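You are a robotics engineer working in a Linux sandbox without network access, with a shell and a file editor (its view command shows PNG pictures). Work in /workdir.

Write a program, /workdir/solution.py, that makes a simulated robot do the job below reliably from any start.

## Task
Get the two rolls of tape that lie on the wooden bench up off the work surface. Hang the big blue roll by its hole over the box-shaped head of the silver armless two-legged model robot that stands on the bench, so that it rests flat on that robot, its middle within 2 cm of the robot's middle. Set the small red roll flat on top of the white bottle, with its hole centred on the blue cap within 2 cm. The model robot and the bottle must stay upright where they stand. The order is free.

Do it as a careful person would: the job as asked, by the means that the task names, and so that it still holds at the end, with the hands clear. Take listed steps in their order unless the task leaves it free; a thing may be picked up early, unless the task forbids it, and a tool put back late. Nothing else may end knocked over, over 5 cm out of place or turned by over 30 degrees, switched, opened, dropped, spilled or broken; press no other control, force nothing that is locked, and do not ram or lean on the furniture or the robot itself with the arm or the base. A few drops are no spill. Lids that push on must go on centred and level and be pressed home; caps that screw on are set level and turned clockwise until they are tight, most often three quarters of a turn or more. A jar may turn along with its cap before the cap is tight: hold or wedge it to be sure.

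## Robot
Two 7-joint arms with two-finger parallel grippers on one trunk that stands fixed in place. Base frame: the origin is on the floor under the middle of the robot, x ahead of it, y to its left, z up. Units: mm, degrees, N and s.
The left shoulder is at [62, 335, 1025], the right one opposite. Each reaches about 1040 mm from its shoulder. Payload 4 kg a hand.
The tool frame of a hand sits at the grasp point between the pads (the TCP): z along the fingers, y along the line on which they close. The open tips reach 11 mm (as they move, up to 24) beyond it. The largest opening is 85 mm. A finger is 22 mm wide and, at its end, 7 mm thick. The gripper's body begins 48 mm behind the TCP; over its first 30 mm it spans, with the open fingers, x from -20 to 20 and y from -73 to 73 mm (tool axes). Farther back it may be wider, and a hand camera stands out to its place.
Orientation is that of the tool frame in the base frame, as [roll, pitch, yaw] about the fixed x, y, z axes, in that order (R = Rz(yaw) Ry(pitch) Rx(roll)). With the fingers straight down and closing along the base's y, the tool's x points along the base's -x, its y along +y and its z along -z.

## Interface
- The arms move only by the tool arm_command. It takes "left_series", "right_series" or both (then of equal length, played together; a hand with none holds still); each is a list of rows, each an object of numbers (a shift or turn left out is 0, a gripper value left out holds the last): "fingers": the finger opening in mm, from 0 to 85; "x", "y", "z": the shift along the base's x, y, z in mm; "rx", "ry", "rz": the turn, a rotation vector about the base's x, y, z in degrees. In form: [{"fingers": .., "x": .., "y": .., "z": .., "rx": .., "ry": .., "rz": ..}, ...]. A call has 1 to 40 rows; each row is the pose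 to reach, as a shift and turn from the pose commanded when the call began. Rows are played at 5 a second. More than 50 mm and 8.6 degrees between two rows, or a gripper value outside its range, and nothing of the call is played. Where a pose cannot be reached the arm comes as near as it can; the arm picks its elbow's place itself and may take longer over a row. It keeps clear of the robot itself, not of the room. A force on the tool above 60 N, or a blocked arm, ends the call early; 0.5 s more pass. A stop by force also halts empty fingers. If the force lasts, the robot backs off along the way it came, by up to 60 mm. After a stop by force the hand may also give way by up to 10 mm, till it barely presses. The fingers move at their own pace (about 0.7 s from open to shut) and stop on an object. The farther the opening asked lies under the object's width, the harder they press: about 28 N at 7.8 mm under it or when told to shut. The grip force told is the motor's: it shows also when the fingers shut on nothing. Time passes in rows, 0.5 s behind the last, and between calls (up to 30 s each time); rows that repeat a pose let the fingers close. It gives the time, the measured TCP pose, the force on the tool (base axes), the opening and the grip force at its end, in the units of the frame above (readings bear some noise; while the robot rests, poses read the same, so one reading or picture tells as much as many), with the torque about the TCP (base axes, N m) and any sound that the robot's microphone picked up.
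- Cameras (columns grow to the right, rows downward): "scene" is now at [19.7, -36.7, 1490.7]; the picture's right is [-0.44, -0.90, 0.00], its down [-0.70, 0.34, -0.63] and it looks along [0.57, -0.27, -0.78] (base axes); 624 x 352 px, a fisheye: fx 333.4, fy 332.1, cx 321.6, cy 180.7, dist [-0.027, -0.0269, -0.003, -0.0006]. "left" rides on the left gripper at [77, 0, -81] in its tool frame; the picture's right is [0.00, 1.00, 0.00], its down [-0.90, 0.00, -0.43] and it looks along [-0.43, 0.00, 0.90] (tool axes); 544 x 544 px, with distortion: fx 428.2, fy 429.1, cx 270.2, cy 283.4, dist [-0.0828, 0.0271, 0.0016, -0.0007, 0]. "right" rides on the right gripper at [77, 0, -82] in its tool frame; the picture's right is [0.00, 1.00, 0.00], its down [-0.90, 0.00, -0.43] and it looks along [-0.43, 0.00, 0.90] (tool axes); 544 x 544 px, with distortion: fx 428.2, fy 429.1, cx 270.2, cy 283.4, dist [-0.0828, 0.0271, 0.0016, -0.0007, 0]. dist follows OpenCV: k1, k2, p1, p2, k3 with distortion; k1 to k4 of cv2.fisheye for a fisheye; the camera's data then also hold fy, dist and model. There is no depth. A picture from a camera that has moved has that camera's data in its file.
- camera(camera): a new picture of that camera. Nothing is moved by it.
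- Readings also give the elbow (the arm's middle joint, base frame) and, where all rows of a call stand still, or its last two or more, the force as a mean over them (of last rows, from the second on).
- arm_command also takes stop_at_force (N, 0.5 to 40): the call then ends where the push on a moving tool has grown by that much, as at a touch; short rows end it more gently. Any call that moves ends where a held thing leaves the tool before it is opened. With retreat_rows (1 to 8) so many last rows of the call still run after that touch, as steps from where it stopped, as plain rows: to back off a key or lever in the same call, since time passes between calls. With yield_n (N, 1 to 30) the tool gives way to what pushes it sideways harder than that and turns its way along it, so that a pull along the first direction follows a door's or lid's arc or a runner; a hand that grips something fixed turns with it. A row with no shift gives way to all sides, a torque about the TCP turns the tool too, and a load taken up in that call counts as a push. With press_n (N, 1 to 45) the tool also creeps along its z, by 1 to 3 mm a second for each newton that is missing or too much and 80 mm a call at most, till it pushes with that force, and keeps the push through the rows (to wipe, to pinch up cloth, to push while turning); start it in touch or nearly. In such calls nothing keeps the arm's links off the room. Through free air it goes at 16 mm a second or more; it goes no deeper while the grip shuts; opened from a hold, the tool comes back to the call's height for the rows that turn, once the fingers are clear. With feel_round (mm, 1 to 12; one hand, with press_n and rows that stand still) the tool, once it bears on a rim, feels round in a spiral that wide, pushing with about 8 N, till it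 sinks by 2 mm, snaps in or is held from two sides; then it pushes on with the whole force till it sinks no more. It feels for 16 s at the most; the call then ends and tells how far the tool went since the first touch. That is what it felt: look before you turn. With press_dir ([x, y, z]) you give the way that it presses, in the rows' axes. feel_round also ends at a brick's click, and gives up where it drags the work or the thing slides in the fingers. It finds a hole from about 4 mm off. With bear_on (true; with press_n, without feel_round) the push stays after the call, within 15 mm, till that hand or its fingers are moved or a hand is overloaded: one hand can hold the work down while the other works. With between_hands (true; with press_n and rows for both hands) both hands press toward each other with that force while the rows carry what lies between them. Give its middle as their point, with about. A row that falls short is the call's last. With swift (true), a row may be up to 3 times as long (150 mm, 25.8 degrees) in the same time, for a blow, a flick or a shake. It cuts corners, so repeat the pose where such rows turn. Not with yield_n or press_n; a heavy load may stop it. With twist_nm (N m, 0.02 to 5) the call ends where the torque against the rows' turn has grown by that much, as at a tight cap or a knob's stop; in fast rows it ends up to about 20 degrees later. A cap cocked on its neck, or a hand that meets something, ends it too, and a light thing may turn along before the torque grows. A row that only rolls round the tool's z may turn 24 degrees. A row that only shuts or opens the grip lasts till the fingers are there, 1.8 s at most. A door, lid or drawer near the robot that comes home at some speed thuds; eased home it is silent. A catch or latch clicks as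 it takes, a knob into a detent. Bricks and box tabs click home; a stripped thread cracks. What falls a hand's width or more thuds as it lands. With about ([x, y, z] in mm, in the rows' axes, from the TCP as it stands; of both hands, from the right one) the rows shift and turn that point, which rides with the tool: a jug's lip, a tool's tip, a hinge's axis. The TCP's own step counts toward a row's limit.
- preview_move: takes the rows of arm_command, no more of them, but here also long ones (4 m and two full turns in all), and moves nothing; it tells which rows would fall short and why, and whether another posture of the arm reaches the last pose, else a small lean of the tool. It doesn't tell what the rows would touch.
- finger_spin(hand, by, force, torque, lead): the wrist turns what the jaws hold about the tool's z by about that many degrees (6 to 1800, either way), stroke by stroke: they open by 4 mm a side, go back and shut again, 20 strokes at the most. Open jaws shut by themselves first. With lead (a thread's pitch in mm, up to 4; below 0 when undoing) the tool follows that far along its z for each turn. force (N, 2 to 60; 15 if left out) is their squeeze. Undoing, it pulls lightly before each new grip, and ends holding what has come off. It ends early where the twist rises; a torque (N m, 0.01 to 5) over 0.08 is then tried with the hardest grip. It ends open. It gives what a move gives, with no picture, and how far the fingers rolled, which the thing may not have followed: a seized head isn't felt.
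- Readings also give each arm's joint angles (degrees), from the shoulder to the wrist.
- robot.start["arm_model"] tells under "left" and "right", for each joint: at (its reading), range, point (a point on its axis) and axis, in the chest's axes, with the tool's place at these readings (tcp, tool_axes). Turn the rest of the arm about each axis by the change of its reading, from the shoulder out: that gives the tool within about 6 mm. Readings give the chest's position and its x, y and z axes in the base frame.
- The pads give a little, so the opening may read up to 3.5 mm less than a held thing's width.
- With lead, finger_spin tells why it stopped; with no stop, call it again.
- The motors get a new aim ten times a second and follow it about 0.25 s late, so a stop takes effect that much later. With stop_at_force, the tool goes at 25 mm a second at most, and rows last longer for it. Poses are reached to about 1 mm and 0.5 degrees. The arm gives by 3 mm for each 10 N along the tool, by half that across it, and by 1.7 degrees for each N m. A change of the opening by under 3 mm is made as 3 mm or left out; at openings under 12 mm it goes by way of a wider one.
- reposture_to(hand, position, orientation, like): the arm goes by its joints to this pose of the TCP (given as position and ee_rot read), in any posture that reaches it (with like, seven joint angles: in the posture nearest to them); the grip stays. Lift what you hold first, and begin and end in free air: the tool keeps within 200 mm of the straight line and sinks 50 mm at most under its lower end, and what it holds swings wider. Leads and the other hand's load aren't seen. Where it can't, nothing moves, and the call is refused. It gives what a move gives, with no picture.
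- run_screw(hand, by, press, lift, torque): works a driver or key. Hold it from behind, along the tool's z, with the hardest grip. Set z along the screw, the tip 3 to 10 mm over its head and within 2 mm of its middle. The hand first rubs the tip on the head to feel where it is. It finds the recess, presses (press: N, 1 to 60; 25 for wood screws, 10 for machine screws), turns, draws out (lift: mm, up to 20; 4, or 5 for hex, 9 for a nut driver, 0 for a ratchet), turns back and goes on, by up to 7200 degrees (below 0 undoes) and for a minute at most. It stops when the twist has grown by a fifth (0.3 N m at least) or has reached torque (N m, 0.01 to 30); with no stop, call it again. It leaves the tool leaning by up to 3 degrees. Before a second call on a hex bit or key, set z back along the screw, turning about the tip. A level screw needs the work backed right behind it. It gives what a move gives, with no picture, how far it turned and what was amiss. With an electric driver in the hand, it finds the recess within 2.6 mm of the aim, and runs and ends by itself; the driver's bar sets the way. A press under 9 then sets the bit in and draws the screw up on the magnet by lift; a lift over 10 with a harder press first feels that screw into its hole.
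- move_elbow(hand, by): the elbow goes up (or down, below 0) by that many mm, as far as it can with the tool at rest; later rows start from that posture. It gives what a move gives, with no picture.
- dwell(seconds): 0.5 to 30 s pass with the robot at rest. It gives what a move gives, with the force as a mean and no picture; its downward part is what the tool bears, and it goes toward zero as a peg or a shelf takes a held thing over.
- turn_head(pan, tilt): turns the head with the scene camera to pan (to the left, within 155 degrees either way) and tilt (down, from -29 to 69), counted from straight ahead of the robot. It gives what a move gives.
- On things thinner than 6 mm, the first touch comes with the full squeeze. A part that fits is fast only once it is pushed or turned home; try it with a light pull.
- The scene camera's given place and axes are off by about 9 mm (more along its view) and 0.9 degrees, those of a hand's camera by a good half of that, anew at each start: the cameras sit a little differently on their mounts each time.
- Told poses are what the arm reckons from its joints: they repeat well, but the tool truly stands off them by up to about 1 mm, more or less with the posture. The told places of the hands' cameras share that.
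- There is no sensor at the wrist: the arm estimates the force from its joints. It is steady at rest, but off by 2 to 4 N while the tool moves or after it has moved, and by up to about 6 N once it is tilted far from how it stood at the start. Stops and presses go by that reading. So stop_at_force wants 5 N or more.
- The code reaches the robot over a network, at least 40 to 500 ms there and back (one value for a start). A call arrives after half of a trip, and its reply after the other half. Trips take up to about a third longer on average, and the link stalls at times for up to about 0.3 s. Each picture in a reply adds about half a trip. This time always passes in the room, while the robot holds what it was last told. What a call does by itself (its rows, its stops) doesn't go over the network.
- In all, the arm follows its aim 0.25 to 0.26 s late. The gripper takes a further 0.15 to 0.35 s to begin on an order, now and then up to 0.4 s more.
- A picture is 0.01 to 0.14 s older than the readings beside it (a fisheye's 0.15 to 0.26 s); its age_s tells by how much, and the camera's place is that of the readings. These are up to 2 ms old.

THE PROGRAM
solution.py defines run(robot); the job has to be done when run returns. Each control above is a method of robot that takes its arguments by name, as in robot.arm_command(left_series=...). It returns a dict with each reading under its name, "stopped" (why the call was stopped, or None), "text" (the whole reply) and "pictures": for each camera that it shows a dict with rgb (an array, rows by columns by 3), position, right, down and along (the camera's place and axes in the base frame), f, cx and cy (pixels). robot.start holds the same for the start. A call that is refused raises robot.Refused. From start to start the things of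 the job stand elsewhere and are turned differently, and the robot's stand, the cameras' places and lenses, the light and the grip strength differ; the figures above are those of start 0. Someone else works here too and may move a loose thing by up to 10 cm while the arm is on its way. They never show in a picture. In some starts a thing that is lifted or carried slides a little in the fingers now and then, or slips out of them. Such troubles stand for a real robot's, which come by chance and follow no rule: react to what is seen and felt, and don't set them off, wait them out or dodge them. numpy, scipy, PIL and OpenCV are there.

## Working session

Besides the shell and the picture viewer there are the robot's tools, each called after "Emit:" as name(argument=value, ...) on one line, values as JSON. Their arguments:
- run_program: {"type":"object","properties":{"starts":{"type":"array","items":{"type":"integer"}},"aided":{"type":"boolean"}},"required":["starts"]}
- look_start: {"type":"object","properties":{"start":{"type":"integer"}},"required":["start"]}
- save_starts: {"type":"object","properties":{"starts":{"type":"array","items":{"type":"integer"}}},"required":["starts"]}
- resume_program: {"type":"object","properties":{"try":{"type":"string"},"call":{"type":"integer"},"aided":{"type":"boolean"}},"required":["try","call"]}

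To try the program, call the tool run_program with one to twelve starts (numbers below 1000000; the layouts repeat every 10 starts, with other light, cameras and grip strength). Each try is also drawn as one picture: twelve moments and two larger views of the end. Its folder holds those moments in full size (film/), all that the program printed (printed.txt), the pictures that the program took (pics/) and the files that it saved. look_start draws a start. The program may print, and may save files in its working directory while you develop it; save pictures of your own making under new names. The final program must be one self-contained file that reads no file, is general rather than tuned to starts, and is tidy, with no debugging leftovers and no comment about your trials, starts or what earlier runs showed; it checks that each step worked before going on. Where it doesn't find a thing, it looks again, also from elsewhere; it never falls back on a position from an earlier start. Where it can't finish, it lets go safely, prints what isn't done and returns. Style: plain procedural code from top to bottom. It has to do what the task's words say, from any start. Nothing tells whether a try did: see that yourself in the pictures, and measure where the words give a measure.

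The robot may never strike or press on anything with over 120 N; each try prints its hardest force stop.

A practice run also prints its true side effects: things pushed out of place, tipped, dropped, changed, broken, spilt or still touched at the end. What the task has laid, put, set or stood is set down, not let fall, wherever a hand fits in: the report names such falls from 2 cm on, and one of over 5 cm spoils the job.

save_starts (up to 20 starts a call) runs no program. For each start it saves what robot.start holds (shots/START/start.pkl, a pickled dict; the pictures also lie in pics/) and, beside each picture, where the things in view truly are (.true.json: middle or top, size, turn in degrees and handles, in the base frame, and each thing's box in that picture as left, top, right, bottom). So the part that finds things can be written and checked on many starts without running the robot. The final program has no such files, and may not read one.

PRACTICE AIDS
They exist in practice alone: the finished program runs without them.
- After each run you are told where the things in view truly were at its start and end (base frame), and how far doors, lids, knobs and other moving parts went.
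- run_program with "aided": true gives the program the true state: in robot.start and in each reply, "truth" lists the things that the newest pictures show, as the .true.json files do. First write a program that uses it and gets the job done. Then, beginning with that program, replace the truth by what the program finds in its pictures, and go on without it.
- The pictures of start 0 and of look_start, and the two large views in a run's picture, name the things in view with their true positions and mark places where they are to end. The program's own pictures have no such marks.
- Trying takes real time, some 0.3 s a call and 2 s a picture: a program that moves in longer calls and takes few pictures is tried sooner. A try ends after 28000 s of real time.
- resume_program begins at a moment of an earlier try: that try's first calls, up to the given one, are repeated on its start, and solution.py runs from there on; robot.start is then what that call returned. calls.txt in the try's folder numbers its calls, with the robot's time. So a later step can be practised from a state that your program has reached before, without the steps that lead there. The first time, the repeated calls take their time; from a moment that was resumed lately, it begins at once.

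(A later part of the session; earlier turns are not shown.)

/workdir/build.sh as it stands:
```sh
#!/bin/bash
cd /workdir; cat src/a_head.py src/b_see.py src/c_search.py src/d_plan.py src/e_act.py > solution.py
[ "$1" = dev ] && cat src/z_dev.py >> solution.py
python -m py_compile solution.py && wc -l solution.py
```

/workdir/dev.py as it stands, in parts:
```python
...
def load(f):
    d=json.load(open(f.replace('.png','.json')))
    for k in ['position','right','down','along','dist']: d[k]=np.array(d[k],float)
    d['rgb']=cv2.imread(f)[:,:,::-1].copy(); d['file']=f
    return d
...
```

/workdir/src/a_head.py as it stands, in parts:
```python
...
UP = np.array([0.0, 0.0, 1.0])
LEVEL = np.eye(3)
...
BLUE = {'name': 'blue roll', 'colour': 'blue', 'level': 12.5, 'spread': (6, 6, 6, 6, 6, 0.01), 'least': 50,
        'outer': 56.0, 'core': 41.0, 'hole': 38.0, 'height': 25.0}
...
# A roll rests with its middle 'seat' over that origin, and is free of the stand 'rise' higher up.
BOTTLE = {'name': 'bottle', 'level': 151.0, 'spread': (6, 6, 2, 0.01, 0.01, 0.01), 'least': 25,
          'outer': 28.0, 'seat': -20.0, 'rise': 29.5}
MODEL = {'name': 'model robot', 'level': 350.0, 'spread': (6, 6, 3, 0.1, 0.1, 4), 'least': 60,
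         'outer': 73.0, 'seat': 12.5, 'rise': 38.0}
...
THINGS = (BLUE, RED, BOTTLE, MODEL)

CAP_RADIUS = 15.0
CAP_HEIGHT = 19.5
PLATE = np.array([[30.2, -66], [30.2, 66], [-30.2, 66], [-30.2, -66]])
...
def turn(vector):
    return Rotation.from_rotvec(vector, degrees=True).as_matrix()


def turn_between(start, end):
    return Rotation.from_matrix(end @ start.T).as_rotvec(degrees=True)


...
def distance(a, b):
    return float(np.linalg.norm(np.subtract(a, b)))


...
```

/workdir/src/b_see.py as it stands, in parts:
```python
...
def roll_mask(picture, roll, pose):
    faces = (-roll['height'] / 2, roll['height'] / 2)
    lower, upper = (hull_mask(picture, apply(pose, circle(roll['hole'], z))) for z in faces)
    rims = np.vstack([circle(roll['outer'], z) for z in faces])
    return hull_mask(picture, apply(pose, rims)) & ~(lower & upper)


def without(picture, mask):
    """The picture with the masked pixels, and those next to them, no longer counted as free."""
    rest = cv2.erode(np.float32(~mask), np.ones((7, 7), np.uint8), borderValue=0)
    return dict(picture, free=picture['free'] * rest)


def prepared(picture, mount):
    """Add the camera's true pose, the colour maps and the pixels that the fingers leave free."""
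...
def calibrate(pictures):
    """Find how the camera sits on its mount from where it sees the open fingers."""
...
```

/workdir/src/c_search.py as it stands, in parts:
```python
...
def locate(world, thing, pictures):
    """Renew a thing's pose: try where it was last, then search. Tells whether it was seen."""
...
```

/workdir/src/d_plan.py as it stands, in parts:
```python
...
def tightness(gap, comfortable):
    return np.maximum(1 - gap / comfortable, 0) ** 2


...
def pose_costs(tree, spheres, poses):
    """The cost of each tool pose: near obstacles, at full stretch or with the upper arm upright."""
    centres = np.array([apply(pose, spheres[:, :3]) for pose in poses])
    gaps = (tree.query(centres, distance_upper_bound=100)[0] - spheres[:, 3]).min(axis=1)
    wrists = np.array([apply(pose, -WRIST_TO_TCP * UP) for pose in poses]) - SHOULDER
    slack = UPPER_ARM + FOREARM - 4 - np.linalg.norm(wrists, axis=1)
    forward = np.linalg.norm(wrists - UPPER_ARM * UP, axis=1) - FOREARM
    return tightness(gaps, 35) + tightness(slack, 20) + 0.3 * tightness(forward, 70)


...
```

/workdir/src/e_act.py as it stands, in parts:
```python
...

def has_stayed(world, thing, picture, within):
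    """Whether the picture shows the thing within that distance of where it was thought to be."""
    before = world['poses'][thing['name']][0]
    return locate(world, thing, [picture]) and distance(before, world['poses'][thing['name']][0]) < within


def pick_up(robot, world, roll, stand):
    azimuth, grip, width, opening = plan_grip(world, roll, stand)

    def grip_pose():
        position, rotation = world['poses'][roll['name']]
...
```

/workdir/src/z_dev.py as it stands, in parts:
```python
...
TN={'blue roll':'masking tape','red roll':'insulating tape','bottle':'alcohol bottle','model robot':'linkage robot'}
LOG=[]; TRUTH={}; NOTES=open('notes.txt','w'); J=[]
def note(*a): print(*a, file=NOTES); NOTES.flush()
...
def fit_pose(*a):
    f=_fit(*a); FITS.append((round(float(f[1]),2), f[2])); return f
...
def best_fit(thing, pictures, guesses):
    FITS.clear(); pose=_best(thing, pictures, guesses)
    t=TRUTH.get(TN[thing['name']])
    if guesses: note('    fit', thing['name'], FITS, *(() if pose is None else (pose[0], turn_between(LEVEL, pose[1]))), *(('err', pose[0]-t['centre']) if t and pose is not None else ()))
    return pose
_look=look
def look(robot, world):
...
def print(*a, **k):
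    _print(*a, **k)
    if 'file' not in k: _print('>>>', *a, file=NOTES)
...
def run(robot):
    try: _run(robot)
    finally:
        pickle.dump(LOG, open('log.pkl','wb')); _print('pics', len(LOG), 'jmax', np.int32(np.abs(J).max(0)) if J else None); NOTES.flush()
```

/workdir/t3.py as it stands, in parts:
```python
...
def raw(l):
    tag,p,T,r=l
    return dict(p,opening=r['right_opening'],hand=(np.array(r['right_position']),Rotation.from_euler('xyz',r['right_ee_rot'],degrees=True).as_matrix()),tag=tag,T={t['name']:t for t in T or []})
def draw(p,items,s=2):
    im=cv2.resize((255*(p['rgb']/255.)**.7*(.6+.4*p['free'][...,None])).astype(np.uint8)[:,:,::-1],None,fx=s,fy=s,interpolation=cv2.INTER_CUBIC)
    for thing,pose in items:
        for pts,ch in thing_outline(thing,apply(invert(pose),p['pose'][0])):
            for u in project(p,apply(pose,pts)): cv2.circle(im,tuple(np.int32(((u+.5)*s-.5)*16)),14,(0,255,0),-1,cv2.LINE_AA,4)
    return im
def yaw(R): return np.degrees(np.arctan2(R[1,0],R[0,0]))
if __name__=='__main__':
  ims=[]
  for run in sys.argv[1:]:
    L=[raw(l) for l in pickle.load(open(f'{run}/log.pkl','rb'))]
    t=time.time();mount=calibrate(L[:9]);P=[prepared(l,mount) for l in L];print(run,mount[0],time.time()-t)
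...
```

```bash
cd /workdir && grep -v "seat cost" runs/009_start1/notes.txt | tail -n +21 | cut -c1-215
```

```text
    fit blue roll [(0.8, 519), (0.8, 517), (0.8, 517)] [644.7 -79.6 734.7] [ 1.8 -0.6 -0. ] err [6.7 0.4 2.7]
    fit blue roll [(0.81, 525), (0.52, 337), (0.2, 128)] [644.7 -79.5 734.7] [ 1.6 -0.5 -0. ] err [6.7 0.5 2.7]
    fit red roll [(0.75, 476), (0.11, 66), (0.42, 271)] [601.2  63.5 730.2] [ 3.6 -0.4  0. ] err [7.2 1.5 1.2]
    fit bottle [(0.74, 159), (0.15, 33), (0.12, 26)] [683.7 180.5 858.6] [-0. -0. -0.] err [13.7 10.5 64.6]
    fit model robot [(0.77, 600), (0.61, 507), (0.31, 261), (0.33, 263), (0.31, 247), (0.28, 239)] [ 781.5    5.9 1072.2] [ 0.  -0.1 11.6] err [  4.5   2.9 175.2]
move t=54 [ 515.3 -136.3  856.2] via [] miss [-0.3  0.1  0.1] j [ 21  28  -1 134   0 -22   0] F [2.3, 0.6, 1.4] o 85.1 
pic 9 find
    fit blue roll [(0.76, 164)] [640.1 -79.9 733.9] [ 0.9 -0.6 -0. ] err [2.1 0.1 1.9]
  grip az 24 [ -7.1 -45.1  17.3] tilt 40 21.720155840711044 43.720155840711044
move t=61 [ 651.8 -124.1  789.3] via [] miss [-0.2 -0.2 -0.7] j [ 13  46  -4 110   7 -17   0] F [2.9, 1.4, 1.3] o 44.4 
pic 10 pick_up
    fit blue roll [(0.76, 113)] [639.5 -80.1 732.4] [ 0.4  0.  -0. ] err [ 1.5 -0.1  0.4]
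move t=62 [ 651.3 -124.3  781.8] via [] miss [0.5 0.1 1. ] j [ 14  47  -4 110   6 -17   0] F [2.3, 0.5, 0.8] o 44.4 
move t=66 [ 651.3 -124.3  749.8] via [] miss [-0.6 -0.1 -0.5] j [ 14  51  -3 110   6 -21   1] F [3.6, 0.7, -0.1] o 44.4 
pic 11 pick_up
    fit blue roll [(0.7, 86)] [639.  -80.  732.1] [ 0.3  0.1 -0. ] err [ 1.  -0.   0.1]
move t=70 [ 650.9 -124.4  787.7] via [] miss [-0.3 -0.6 -1.3] j [ 13  46  -4 110   7 -17   0] F [2.5, 0.7, 1.1] o 11.1 stopped in row 6 (right hand): the held 
>>> blue roll: it slipped out of the fingers
move t=72 [ 509.5 -137.8  854. ] via [] miss [-0.7  0.3  0.3] j [ 21  28  -1 135   0 -24   1] F [2.6, 1.6, 0.3] o 11.1 
pic 12 find
    fit blue roll [(0.76, 165)] [640.7 -80.2 734.2] [ 0.5 -0.3  0. ] err [ 2.7 -0.2  2.2]
  grip az 24 [ -7.1 -45.1  17.3] tilt 40 21.720155840711044 43.720155840711044
move t=78 [ 652.4 -124.3  789.5] via [] miss [ 0.6 -0.7 -0.4] j [ 14  46  -4 110   6 -16   0] F [2.5, 0.4, -0.1] o 44.4 
pic 13 pick_up
    fit blue roll [(0.68, 100)] [639.9 -80.2 732.5] [0.3 0.  0. ] err [ 1.9 -0.2  0.5]
move t=80 [ 651.6 -124.4  781.9] via [] miss [-0.3  0.5  0.2] j [ 13  47  -4 110   6 -17   1] F [1.9, 0.3, -0.3] o 44.4 
move t=83 [ 651.6 -124.4  749.9] via [] miss [0.1 0.5 0.1] j [ 14  51  -3 110   6 -21   1] F [2.0, -0.1, 0.8] o 44.4 
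pic 14 pick_up
    fit blue roll [(0.63, 76)] [639.6 -80.1 732.4] [0.1 0.2 0. ] err [ 1.6 -0.1  0.4]
move t=87 [ 651.8 -123.9  788.5] via [] miss [-0.2 -1.  -0.7] j [ 13  46  -4 110   6 -16   1] F [2.5, 0.8, 0.2] o 20.0 
pic 15 pick_up
    fit blue roll [(0.91, 92)] [640.6 -80.6 769.2] [ 0.9 -0.1 23.9] err [ 0.6  0.4 -0.8]
    hold [ -5.8 -45.   19.2] tilt 39.8
move t=93 [ 654.3  -54.4 1194.3] via [] miss [-0.2  0.4  0.4] j [18 20 -8 67  3 52 -2] F [3.2, 0.7, 0.5] o 19.6 
pic 16 set_on/find
    fit blue roll [(0.86, 89)] [ 643.1   -9.6 1175.2] [ 1.2 -2.5 25.2] err [ 1.1  0.4 -0.8]
    hold [ -5.9 -44.7  21. ] tilt 37.2
    fit model robot [(0.73, 199)] [ 779.3    5.4 1070.6] [ 0.  -0.1 11.6] err [  2.3   2.4 173.6]
move t=96 [ 795.2  -46.4 1153.6] via [] miss [ 0.2 -0.  -0.4] j [17 44 -7 31  3 66  3] F [2.8, 1.3, -0.7] o 18.5 
pic 17 set_on
    fit blue roll [(0.91, 93)] [ 784.7   -2.1 1133. ] [ 1.6 -3.5 25.3] err [ 0.7 -0.1 -1. ]
    hold [ -4.8 -44.7  21.5] tilt 33.6
    fit model robot [(0.81, 62)] [ 778.8    3.3 1072.2] [ 0.  -0.1 12.1] err [  1.8   0.3 175.2]
move t=98 [ 795.1  -48.  1148.1] via [] miss [ 0.1 -0.1 -0.3] j [18 50 -6 19  4 76  4] F [2.3, 1.5, -0.4] o 18.5 
pic 18 set_on
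    fit blue roll [(0.87, 89)] [ 783.1   -4.3 1126.3] [ 0.1  0.  25.8] err [ 1.1  0.7 -0.7]
    hold [ -4.7 -45.   21.8] tilt 33.6
    fit model robot [(0.82, 90)] [ 778.5    6.  1067. ] [ 0.  -0.1 11.8] err [  1.5   3.  170. ]
move t=100 [ 795.2  -48.1 1151. ] via [] miss [ 0.  -0.2  0.8] j [18 50 -6 17  3 78  4] F [2.9, 1.6, -0.6] o 18.5 
>>> blue roll: the model robot is not where it was
move t=102 [ 663.9  -48.6 1203.4] via [] miss [-0.4  0.7 -0.6] j [21 26 -7 52  4 67 -1] F [2.0, 0.0, -1.0] o 18.1 
pic 19 set_on/find
    fit blue roll [(0.85, 86)] [ 652.2   -3.6 1180.9] [ 1.4 -2.8 25.7] err [ 1.2  0.4 -1.1]
    hold [ -4.4 -45.   22.9] tilt 30.5
    fit model robot [(0.77, 210)] [ 779.9    5.7 1069.7] [ 0.  -0.1 11.8] err [  2.9   2.7 172.7]
move t=108 [ 650.7 -124.1  790.5] via [] miss [ 0.  -0.4 -0. ] j [ 15  45  -3 101   6   2   0] F [2.7, -0.2, 0.0] o 18.1 
move t=111 [ 650.7 -124.1  755.5] via [] miss [0.8 0.2 1.5] j [ 16  49  -2 102   6  -2   0] F [2.9, 0.5, 2.8] o 18.1 
move t=115 [ 651.2 -124.1  793.6] via [] miss [ 0.  -0.4  0.1] j [ 16  44  -3 101   6   2   0] F [2.1, 1.1, 1.3] o 29.2 
>>> blue roll: it needs another grip
move t=117 [ 510.6 -137.2  854.1] via [] miss [-0.5  0.7 -0.2] j [ 22  28   0 134   1 -23   0] F [3.2, 0.8, -0.1] o 29.2 
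pic 20 find
    fit blue roll [(0.73, 158)] [641.6 -79.6 734. ] [-0.2 -0.3 23.8] err [2.6 0.4 2. ]
  grip az 24 [ -7.1 -45.1  17.3] tilt 40 21.720155840711044 43.720155840711044
move t=124 [ 653.3 -123.8  789.4] via [] miss [ 0.1 -0.5  0. ] j [ 14  46  -4 109   9 -16  -1] F [2.8, -0.3, 0.9] o 44.0 
pic 21 pick_up
    fit blue roll [(0.74, 111)] [641.  -79.5 732.7] [ 0.5 -0.1 23.8] err [2.  0.5 0.7]
move t=125 [ 652.7 -123.7  782. ] via [] miss [-0.5 -0.4  0.1] j [ 14  47  -3 110   8 -18  -1] F [2.0, 0.2, 1.2] o 44.0 
move t=128 [ 652.7 -123.7  750. ] via [] miss [0.3 0.9 0.4] j [ 16  51  -1 109   9 -21  -2] F [2.9, 0.6, 0.7] o 44.0 
pic 22 pick_up
    fit blue roll [(0.85, 103)] [640.5 -79.5 732.2] [ 0.1  0.  23.8] err [1.5 0.5 0.2]
move t=133 [ 653.  -122.9  788.6] via [] miss [ 0.4 -0.6 -0.8] j [ 15  46  -2 110   9 -17  -2] F [2.8, -0.3, -0.3] o 20.0 
pic 23 pick_up
    fit blue roll [(0.86, 89)] [642.9 -79.6 769. ] [ 0.8 -0.3 23.8] err [ 1.9  0.4 -1. ]
    hold [ -5.8 -44.5  19.5] tilt 39.8
move t=139 [ 652.7  -54.7 1191.8] via [] miss [-0.5  0.7  0.4] j [ 16  20 -12  68   6  52  -4] F [2.2, -0.2, -1.2] o 20.0 
pic 24 set_on/find
    fit blue roll [(0.77, 79)] [ 640.3  -10.1 1173.1] [ 1.1  0.5 25.2] err [ 1.3 -0.1 -0.9]
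    hold [ -6.1 -44.7  19.9] tilt 39.6
    fit model robot [(0.74, 214)] [ 779.7    5.5 1070.4] [ 0.  -0.2 11.5] err [  2.7   2.5 173.4]
move t=142 [ 795.4  -46.1 1152.8] via [[652.0, -54.0, 1192.0], [795.0, -46.0, 1192.0]] miss [ 0.5 -0.8 -0.4] j [ 15  42 -11  38   6  59   3] F [1.7, 0.6, -0.5] o 20.0 
pic 25 set_on
    fit blue roll [(0.79, 81)] [ 783.9   -3.5 1133.5] [ 0.  -0.2 25.7] err [ 0.9  0.5 -0.5]
    hold [ -5.7 -44.6  19.2] tilt 39.8
    fit model robot [(0.88, 61)] [ 778.7    3.2 1072.8] [ 0.  -0.2 12.1] err [  1.7   0.2 175.8]
move t=144 [ 795.1  -48.2 1146.2] via [] miss [ 0.  -0.1  0.1] j [ 15  41 -11  40   6  57   3] F [2.0, 0.2, -0.6] o 20.0 
pic 26 set_on
    fit blue roll [(0.77, 78)] [ 782.9   -4.7 1127.1] [ 0.1 -0.2 25.7] err [ 0.9  0.3 -0.9]
    hold [ -5.9 -44.8  19.4] tilt 39.8
    fit model robot [(0.83, 60)] [ 778.7    3.2 1072.6] [ 0.  -0.2 12.1] err [  1.7   0.2 175.6]
move t=147 [ 795.2  -48.4 1132.3] via [] miss [-0.5  0.7  0.8] j [ 15  41 -11  43   6  55   3] F [2.5, -0.6, 0.2] o 20.0 
pic 27 set_on
    fit blue roll [(0.86, 87)] [ 782.5   -4.1 1113.7] [ 0.2 -0.3 26.3] err [ 1.5  0.9 -0.3]
    hold [ -5.7 -44.8  19.8] tilt 39.7
move t=150 [ 794.8  -48.5 1112.6] via [] miss [ 0.4 -0.  -0.6] j [ 15  41 -11  47   6  51   2] F [2.6, 0.7, -0.6] o 20.0 
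pic 28 set_on
    fit blue roll [(0.68, 69)] [ 782.9   -5.  1092.2] [ 0.2 -0.6 25.8] err [ 0.9 -0.  -0.8]
    hold [ -6.3 -44.8  19.7] tilt 39.4
move t=152 [ 795.3  -48.2 1105.6] via [] miss [0.2 0.2 0.1] j [ 15  41 -11  47   7  51   2] F [2.6, 0.3, -0.8] o 20.0 
move t=156 [ 795.5  -48.1 1155.1] via [] miss [-0.3  0.  -0.5] j [ 16  42 -11  36   6  61   3] F [2.2, -0.2, 0.7] o 29.2 
move t=158 [ 654.3  -63.7 1206.6] via [] miss [-0.4 -0.1  0.5] j [ 16  19 -11  67   6  53  -3] F [2.7, 0.2, -0.1] o 29.2 
pic 29 find
    fit blue roll [(0.63, 137)] [ 784.5   -5.6 1084.2] [-0.1 -0.6 25.9] err [ 2.5 -0.6  2.2]
move t=164 [487.6 -20.5 851.7] via [] miss [ 0.7  0.1 -0.4] j [ 40  31   6 128  11 -19 -11] F [2.3, 0.4, 0.7] o 29.2 
pic 30 find
    fit red roll [(0.74, 160)] [595.9  62.6 730.4] [-0.5 -0.4 -0. ] err [1.9 0.6 1.4]
  grip az 37 [-5.3  0.  14.2] tilt 45 62.0 84.0
move t=168 [591.7  59.4 782.5] via [] miss [ 0.4 -0.5  0.1] j [ 40  50   6 107   9 -23 -11] F [4.1, -1.0, 0.7] o 84.4 
pic 31 pick_up
    fit red roll [(0.81, 175)] [594.9  62.  729.4] [ 0.3 -0.6 -0. ] err [ 0.9 -0.   0.4]
move t=170 [590.7  58.8 775.5] via [] miss [-0.9  0.6 -0.1] j [ 40  51   6 108   9 -25 -11] F [2.5, 0.8, 0.2] o 84.4 
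move t=173 [590.7  58.8 743.5] via [] miss [ 0.   0.  -0.3] j [ 40  55   6 107   8 -28 -11] F [1.3, 1.6, 0.7] o 84.4 
pic 32 pick_up
    fit red roll [(0.77, 164)] [594.8  62.  729.3] [ 0.6 -0.2 -0. ] err [ 0.8 -0.   0.3]
move t=178 [590.7  58.8 781.7] via [] miss [-0.4  0.3  0.2] j [ 39  50   6 108   9 -24 -11] F [3.0, 0.4, -0.2] o 62.2 
pic 33 pick_up
    fit red roll [(0.84, 165)] [594.7  61.8 767.2] [ 0.1 -0.1 36.7] err [ 0.7 -0.2  0.2]
    hold [-6.8  0.4 14. ] tilt 45.1
move t=181 [558.7  72.4 981.7] via [] miss [ 1.4 -0.5  0.1] j [ 36  25  -3 104  11   4 -10] F [2.8, 0.1, -0.2] o 61.4 
pic 34 set_on/find
    fit red roll [(0.91, 173)] [562.7  74.2 967.1] [-0.1 -0.  39.3] err [0.7 0.2 0.1]
    hold [-7.9 -0.2 12.8] tilt 45.0
    fit bottle [(0.85, 61)] [675.5 173.9 864.3] [ 0. -0.  0.] err [ 5.5  3.9 70.3]
move t=185 [669.4 168.5 907.1] via [[560.0, 72.0, 982.0], [669.0, 169.0, 982.0]] miss [-0.3 -0.5 -0.5] j [36 48 -3 77 11  9 -9] F [2.6, -0.2, 0.2] o 61.4 
pic 35 set_on
    fit red roll [(0.77, 147)] [672.1 170.5 892.5] [ 0.3  0.2 39.7] err [ 1.1  0.5 -0.5]
    hold [-7.2 -0.  12.7] tilt 45.1
    fit bottle [(0.92, 66)] [671.1 170.1 865.4] [-0.  0.  0.] err [ 1.1  0.1 71.4]
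move t=187 [667.9 167.6 898.5] via [] miss [-0.5  0.3 -0.3] j [37 48 -3 78 11  8 -9] F [2.8, -0.4, -0.5] o 61.4 
pic 36 set_on
    fit red roll [(0.81, 155)] [670.5 170.5 883.7] [ 0.3  0.2 39.6] err [ 0.5  0.5 -0.3]
    hold [-7.4 -0.  13. ] tilt 45.2
    fit bottle [(0.96, 69)] [671.2 170.2 865.3] [-0.  0.  0.] err [ 1.2  0.2 71.3]
move t=190 [667.8 167.6 884.8] via [] miss [-0.1  0.8  0.4] j [38 49 -2 78 11  7 -9] F [2.1, -0.1, -0.2] o 61.4 
pic 37 set_on
    fit red roll [(0.78, 149)] [670.5 170.4 870.9] [-0.   0.7 39.7] err [ 0.5  0.4 -0.1]
    hold [-7.7  0.1 12.5] tilt 45.5
move t=192 [668.  168.1 873.2] via [] miss [ 0.3 -0.7 -0.1] j [ 39  50   0  79  11   3 -10] F [2.8, 0.1, -0.3] o 61.4 
pic 38 set_on
    fit red roll [(0.72, 138)] [671.3 169.5 858.4] [-0.7 -0.1 39.7] err [ 0.3 -0.5 -0.6]
    hold [-8.   0.1 12.8] tilt 45.9
move t=194 [668.  167.9 866. ] via [] miss [-0.2  0.1  0.2] j [ 38  51  -1  79  11   3 -10] F [2.2, 0.0, -1.2] o 61.4 
move t=198 [667.8 168.  907. ] via [] miss [0.6 0.3 0.1] j [37 47 -3 78 11  8 -9] F [2.4, 1.0, -0.5] o 78.8 
move t=201 [562.2  79.9 972.4] via [] miss [-0.8 -0.2  0.2] j [34 28 -6 98 10 13 -8] F [1.8, 1.0, 1.2] o 78.8 
pic 39 find
    fit red roll [(0.7, 152)] [672.7 171.3 850.6] [-0.9 -0.4 39.7] err [ 2.7  1.3 -0.4]
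move t=205 [ 656.   -64.2 1205.7] via [] miss [ 1.  -0.4 -0. ] j [ 16  20 -11  66   4  53  -2] F [2.7, 0.7, -0.3] o 78.8 
pic 40 find
    fit blue roll [(0.62, 133)] [ 784.6   -5.1 1083.7] [ 0.2 -1.  26. ] err [ 2.6 -0.1  1.7]
move t=209 [564.   81.2 972.1] via [] miss [-0.5  0.4 -0.4] j [ 34  28  -7  98  14  13 -12] F [2.2, 0.0, 0.6] o 78.8 
pic 41 find
    fit red roll [(0.73, 158)] [672.4 171.7 850.5] [-0.7 -0.3 39.7] err [ 2.4  1.7 -0.5]
move t=214 [ 590. -130. 1220.] via [] miss [ 0.  -0.5  0.1] j [14  8 -7 77  2 56 -2] F [3.4, 0.6, 0.9] o 78.8 
>>> Done: the blue roll is on the model robot
>>> Done: the red roll is on the bottle
```

View /workdir/runs/009_start1/film.png

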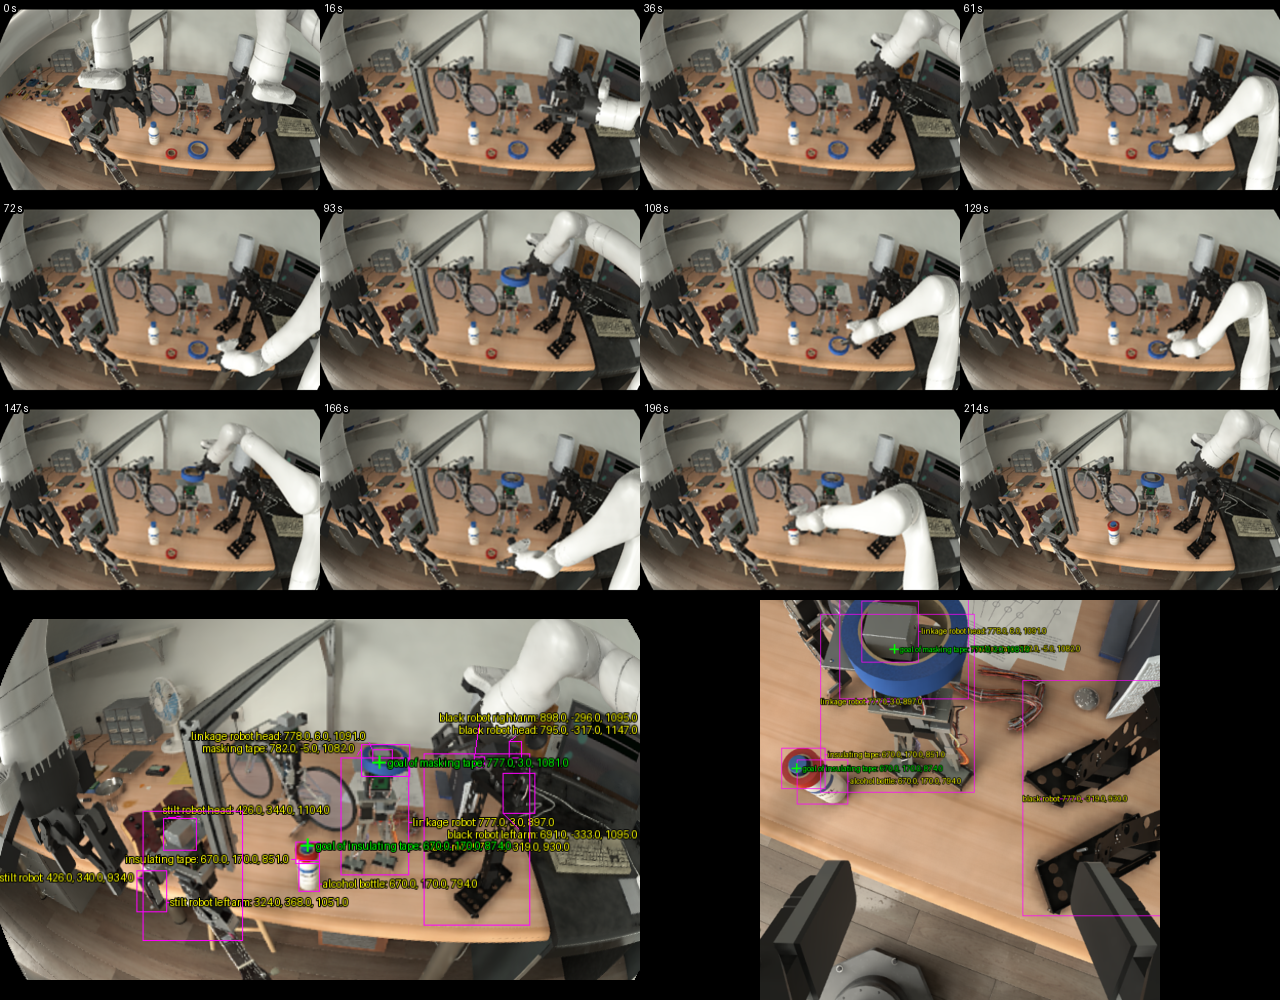

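```bash
cd /workdir && python - <<'EOF'
s=open('src/z_dev.py').read()
s=s.replace("""    t=TRUTH.get(TN[thing['name']])
""","""    t=TRUTH.get(TN[thing['name']])
    if pose is not None and len(pictures)==1: OVER.append((len(LOG)-1, thing['name'], pose, np.packbits(pictures[0]['free']>.5), pictures[0]['pose']))
""").replace("LOG=[];","LOG=[]; OVER=[];").replace("pickle.dump(LOG, open('log.pkl','wb'));","pickle.dump(LOG, open('log.pkl','wb')); pickle.dump(OVER, open('over.pkl','wb'));")
open('src/z_dev.py','w').write(s)
EOF
cat > show.py <<'EOF'
# show.py RUN i j k ... : pictures with the fitted outlines
exec(open('t3.py').read().split("if __name__")[0])
run=sys.argv[1];L=pickle.load(open(run+'/log.pkl','rb'));O=pickle.load(open(run+'/over.pkl','rb'));ims=[]
idx=list(map(int,sys.argv[2:]))
for k in idx:
    p=raw(L[k]);o=[x for x in O if x[0]==k];p['free']=np.ones((544,544))
    if o: p['pose']=o[-1][4];p['free']=np.unpackbits(o[-1][3]).reshape(544,544)
    im=draw(p,[({t['name']:t for t in THINGS}[x[1]],x[2]) for x in o],2);w=540 if len(idx)>2 else 800
    im=cv2.resize(im,(w,w),interpolation=cv2.INTER_AREA);cv2.putText(im,f'{k} {L[k][0]}',(5,18),0,.6,(0,255,255),1);ims.append(im)
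c=min(3,len(ims))
while len(ims)%c: ims.append(ims[0]*0)
cv2.imwrite('v/a.png',np.vstack([np.hstack(ims[i:i+c]) for i in range(0,len(ims),c)]))
EOF
cat > t6.py <<'EOF'
exec(open('t3.py').read().split("if __name__")[0])
L=[raw(l) for l in pickle.load(open('runs/009_start1/log.pkl','rb'))];mount=calibrate(L[:9]);ims=[]
for k in (17,18,25):
    p=prepared(L[k],mount);r=best_fit(BLUE,[p],[(np.array(p['T']['masking tape']['centre'],float),LEVEL)]);p=without(p,roll_mask(p,BLUE,r))
    g=(np.array([779.3,5.4,1070.]),turn(11.6*UP))
    f=fit_pose([p],model_outline,g,(4,4,.01,.01,.01,2));print(f[0][0],f[1:],yaw(f[0][1]))
    ims.append(cv2.resize(draw(p,[(MODEL,f[0])]),(600,600),interpolation=cv2.INTER_AREA))
cv2.imwrite('v/a.png',np.hstack(ims))
EOF
python t6.py
```

```text
[ 778.7    4.3 1070. ] (np.float64(0.8571428571428571), 66) 12.057841902175463
[ 778.6    4.6 1070. ] (np.float64(0.638095238095238), 67) 11.972136436577888
[ 778.6    4.4 1070. ] (np.float64(0.7746478873239436), 55) 11.948340943977513
```

View /workdir/v/a.png

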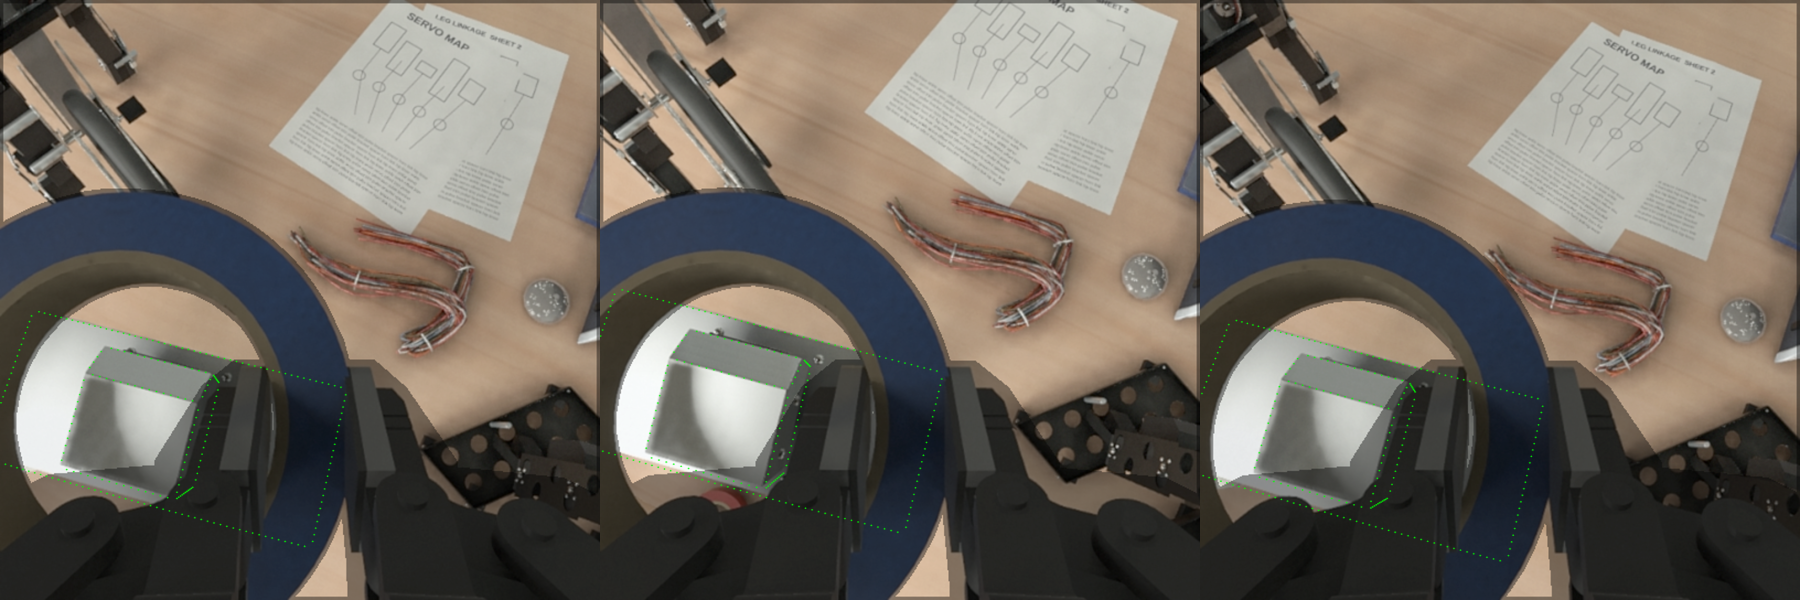

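```bash
cd /workdir && python - <<'EOF'
def sub(f,a,b):
    s=open(f).read(); assert a in s,(f,a); open(f,'w').write(s.replace(a,b))
sub('src/a_head.py',"CAP_RADIUS = 15.0\nCAP_HEIGHT = 19.5","CAP_RADIUS = 14.5\nCAP_HEIGHT = 20.0")
sub('src/a_head.py',"'least': 25","'least': 35")
sub('src/a_head.py',"0.1, 0.1, 4), 'least': 60","0.1, 0.1, 4), 'least': 100")
sub('src/e_act.py','''def has_stayed(world, thing, picture, within):
    """Whether the picture shows the thing within that distance of where it was thought to be."""
    before = world['poses'][thing['name']][0]
    return locate(world, thing, [picture]) and distance(before, world['poses'][thing['name']][0]) < within
''','''def has_stayed(world, thing, picture, within):
    """Whether a picture from close above shows the thing near its known pose, which is then renewed."""
    last = world['poses'][thing['name']]
    spread = (5, 5, 0.01, 0.01, 0.01, 2) if thing is MODEL or thing is BOTTLE else thing['spread']
    pose, share, matched = fit_pose([picture], partial(thing_outline, thing), last, spread)
    if share < 0.5 or matched < 25:
        return False
    world['poses'][thing['name']] = pose
    return distance(pose[0], last[0]) < within
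''')
sub('src/d_plan.py',"tightness(slack, 20)","tightness(slack, 40)")
sub('src/z_dev.py',"_look=look","""_hs=has_stayed
def has_stayed(world, thing, picture, within):
    FITS.clear(); ok=_hs(world, thing, picture, within); pose=world['poses'][thing['name']]; t=TRUTH.get(TN[thing['name']])
    OVER.append((len(LOG)-1, thing['name'], pose, np.packbits(picture['free']>.5), picture['pose']))
    note('    stay', thing['name'], ok, FITS, pose[0], turn_between(LEVEL, pose[1]), *(('err', pose[0]-t['centre']) if t else ()))
    return ok
_look=look""")
EOF
./build.sh dev
```

```text
941 solution.py
```

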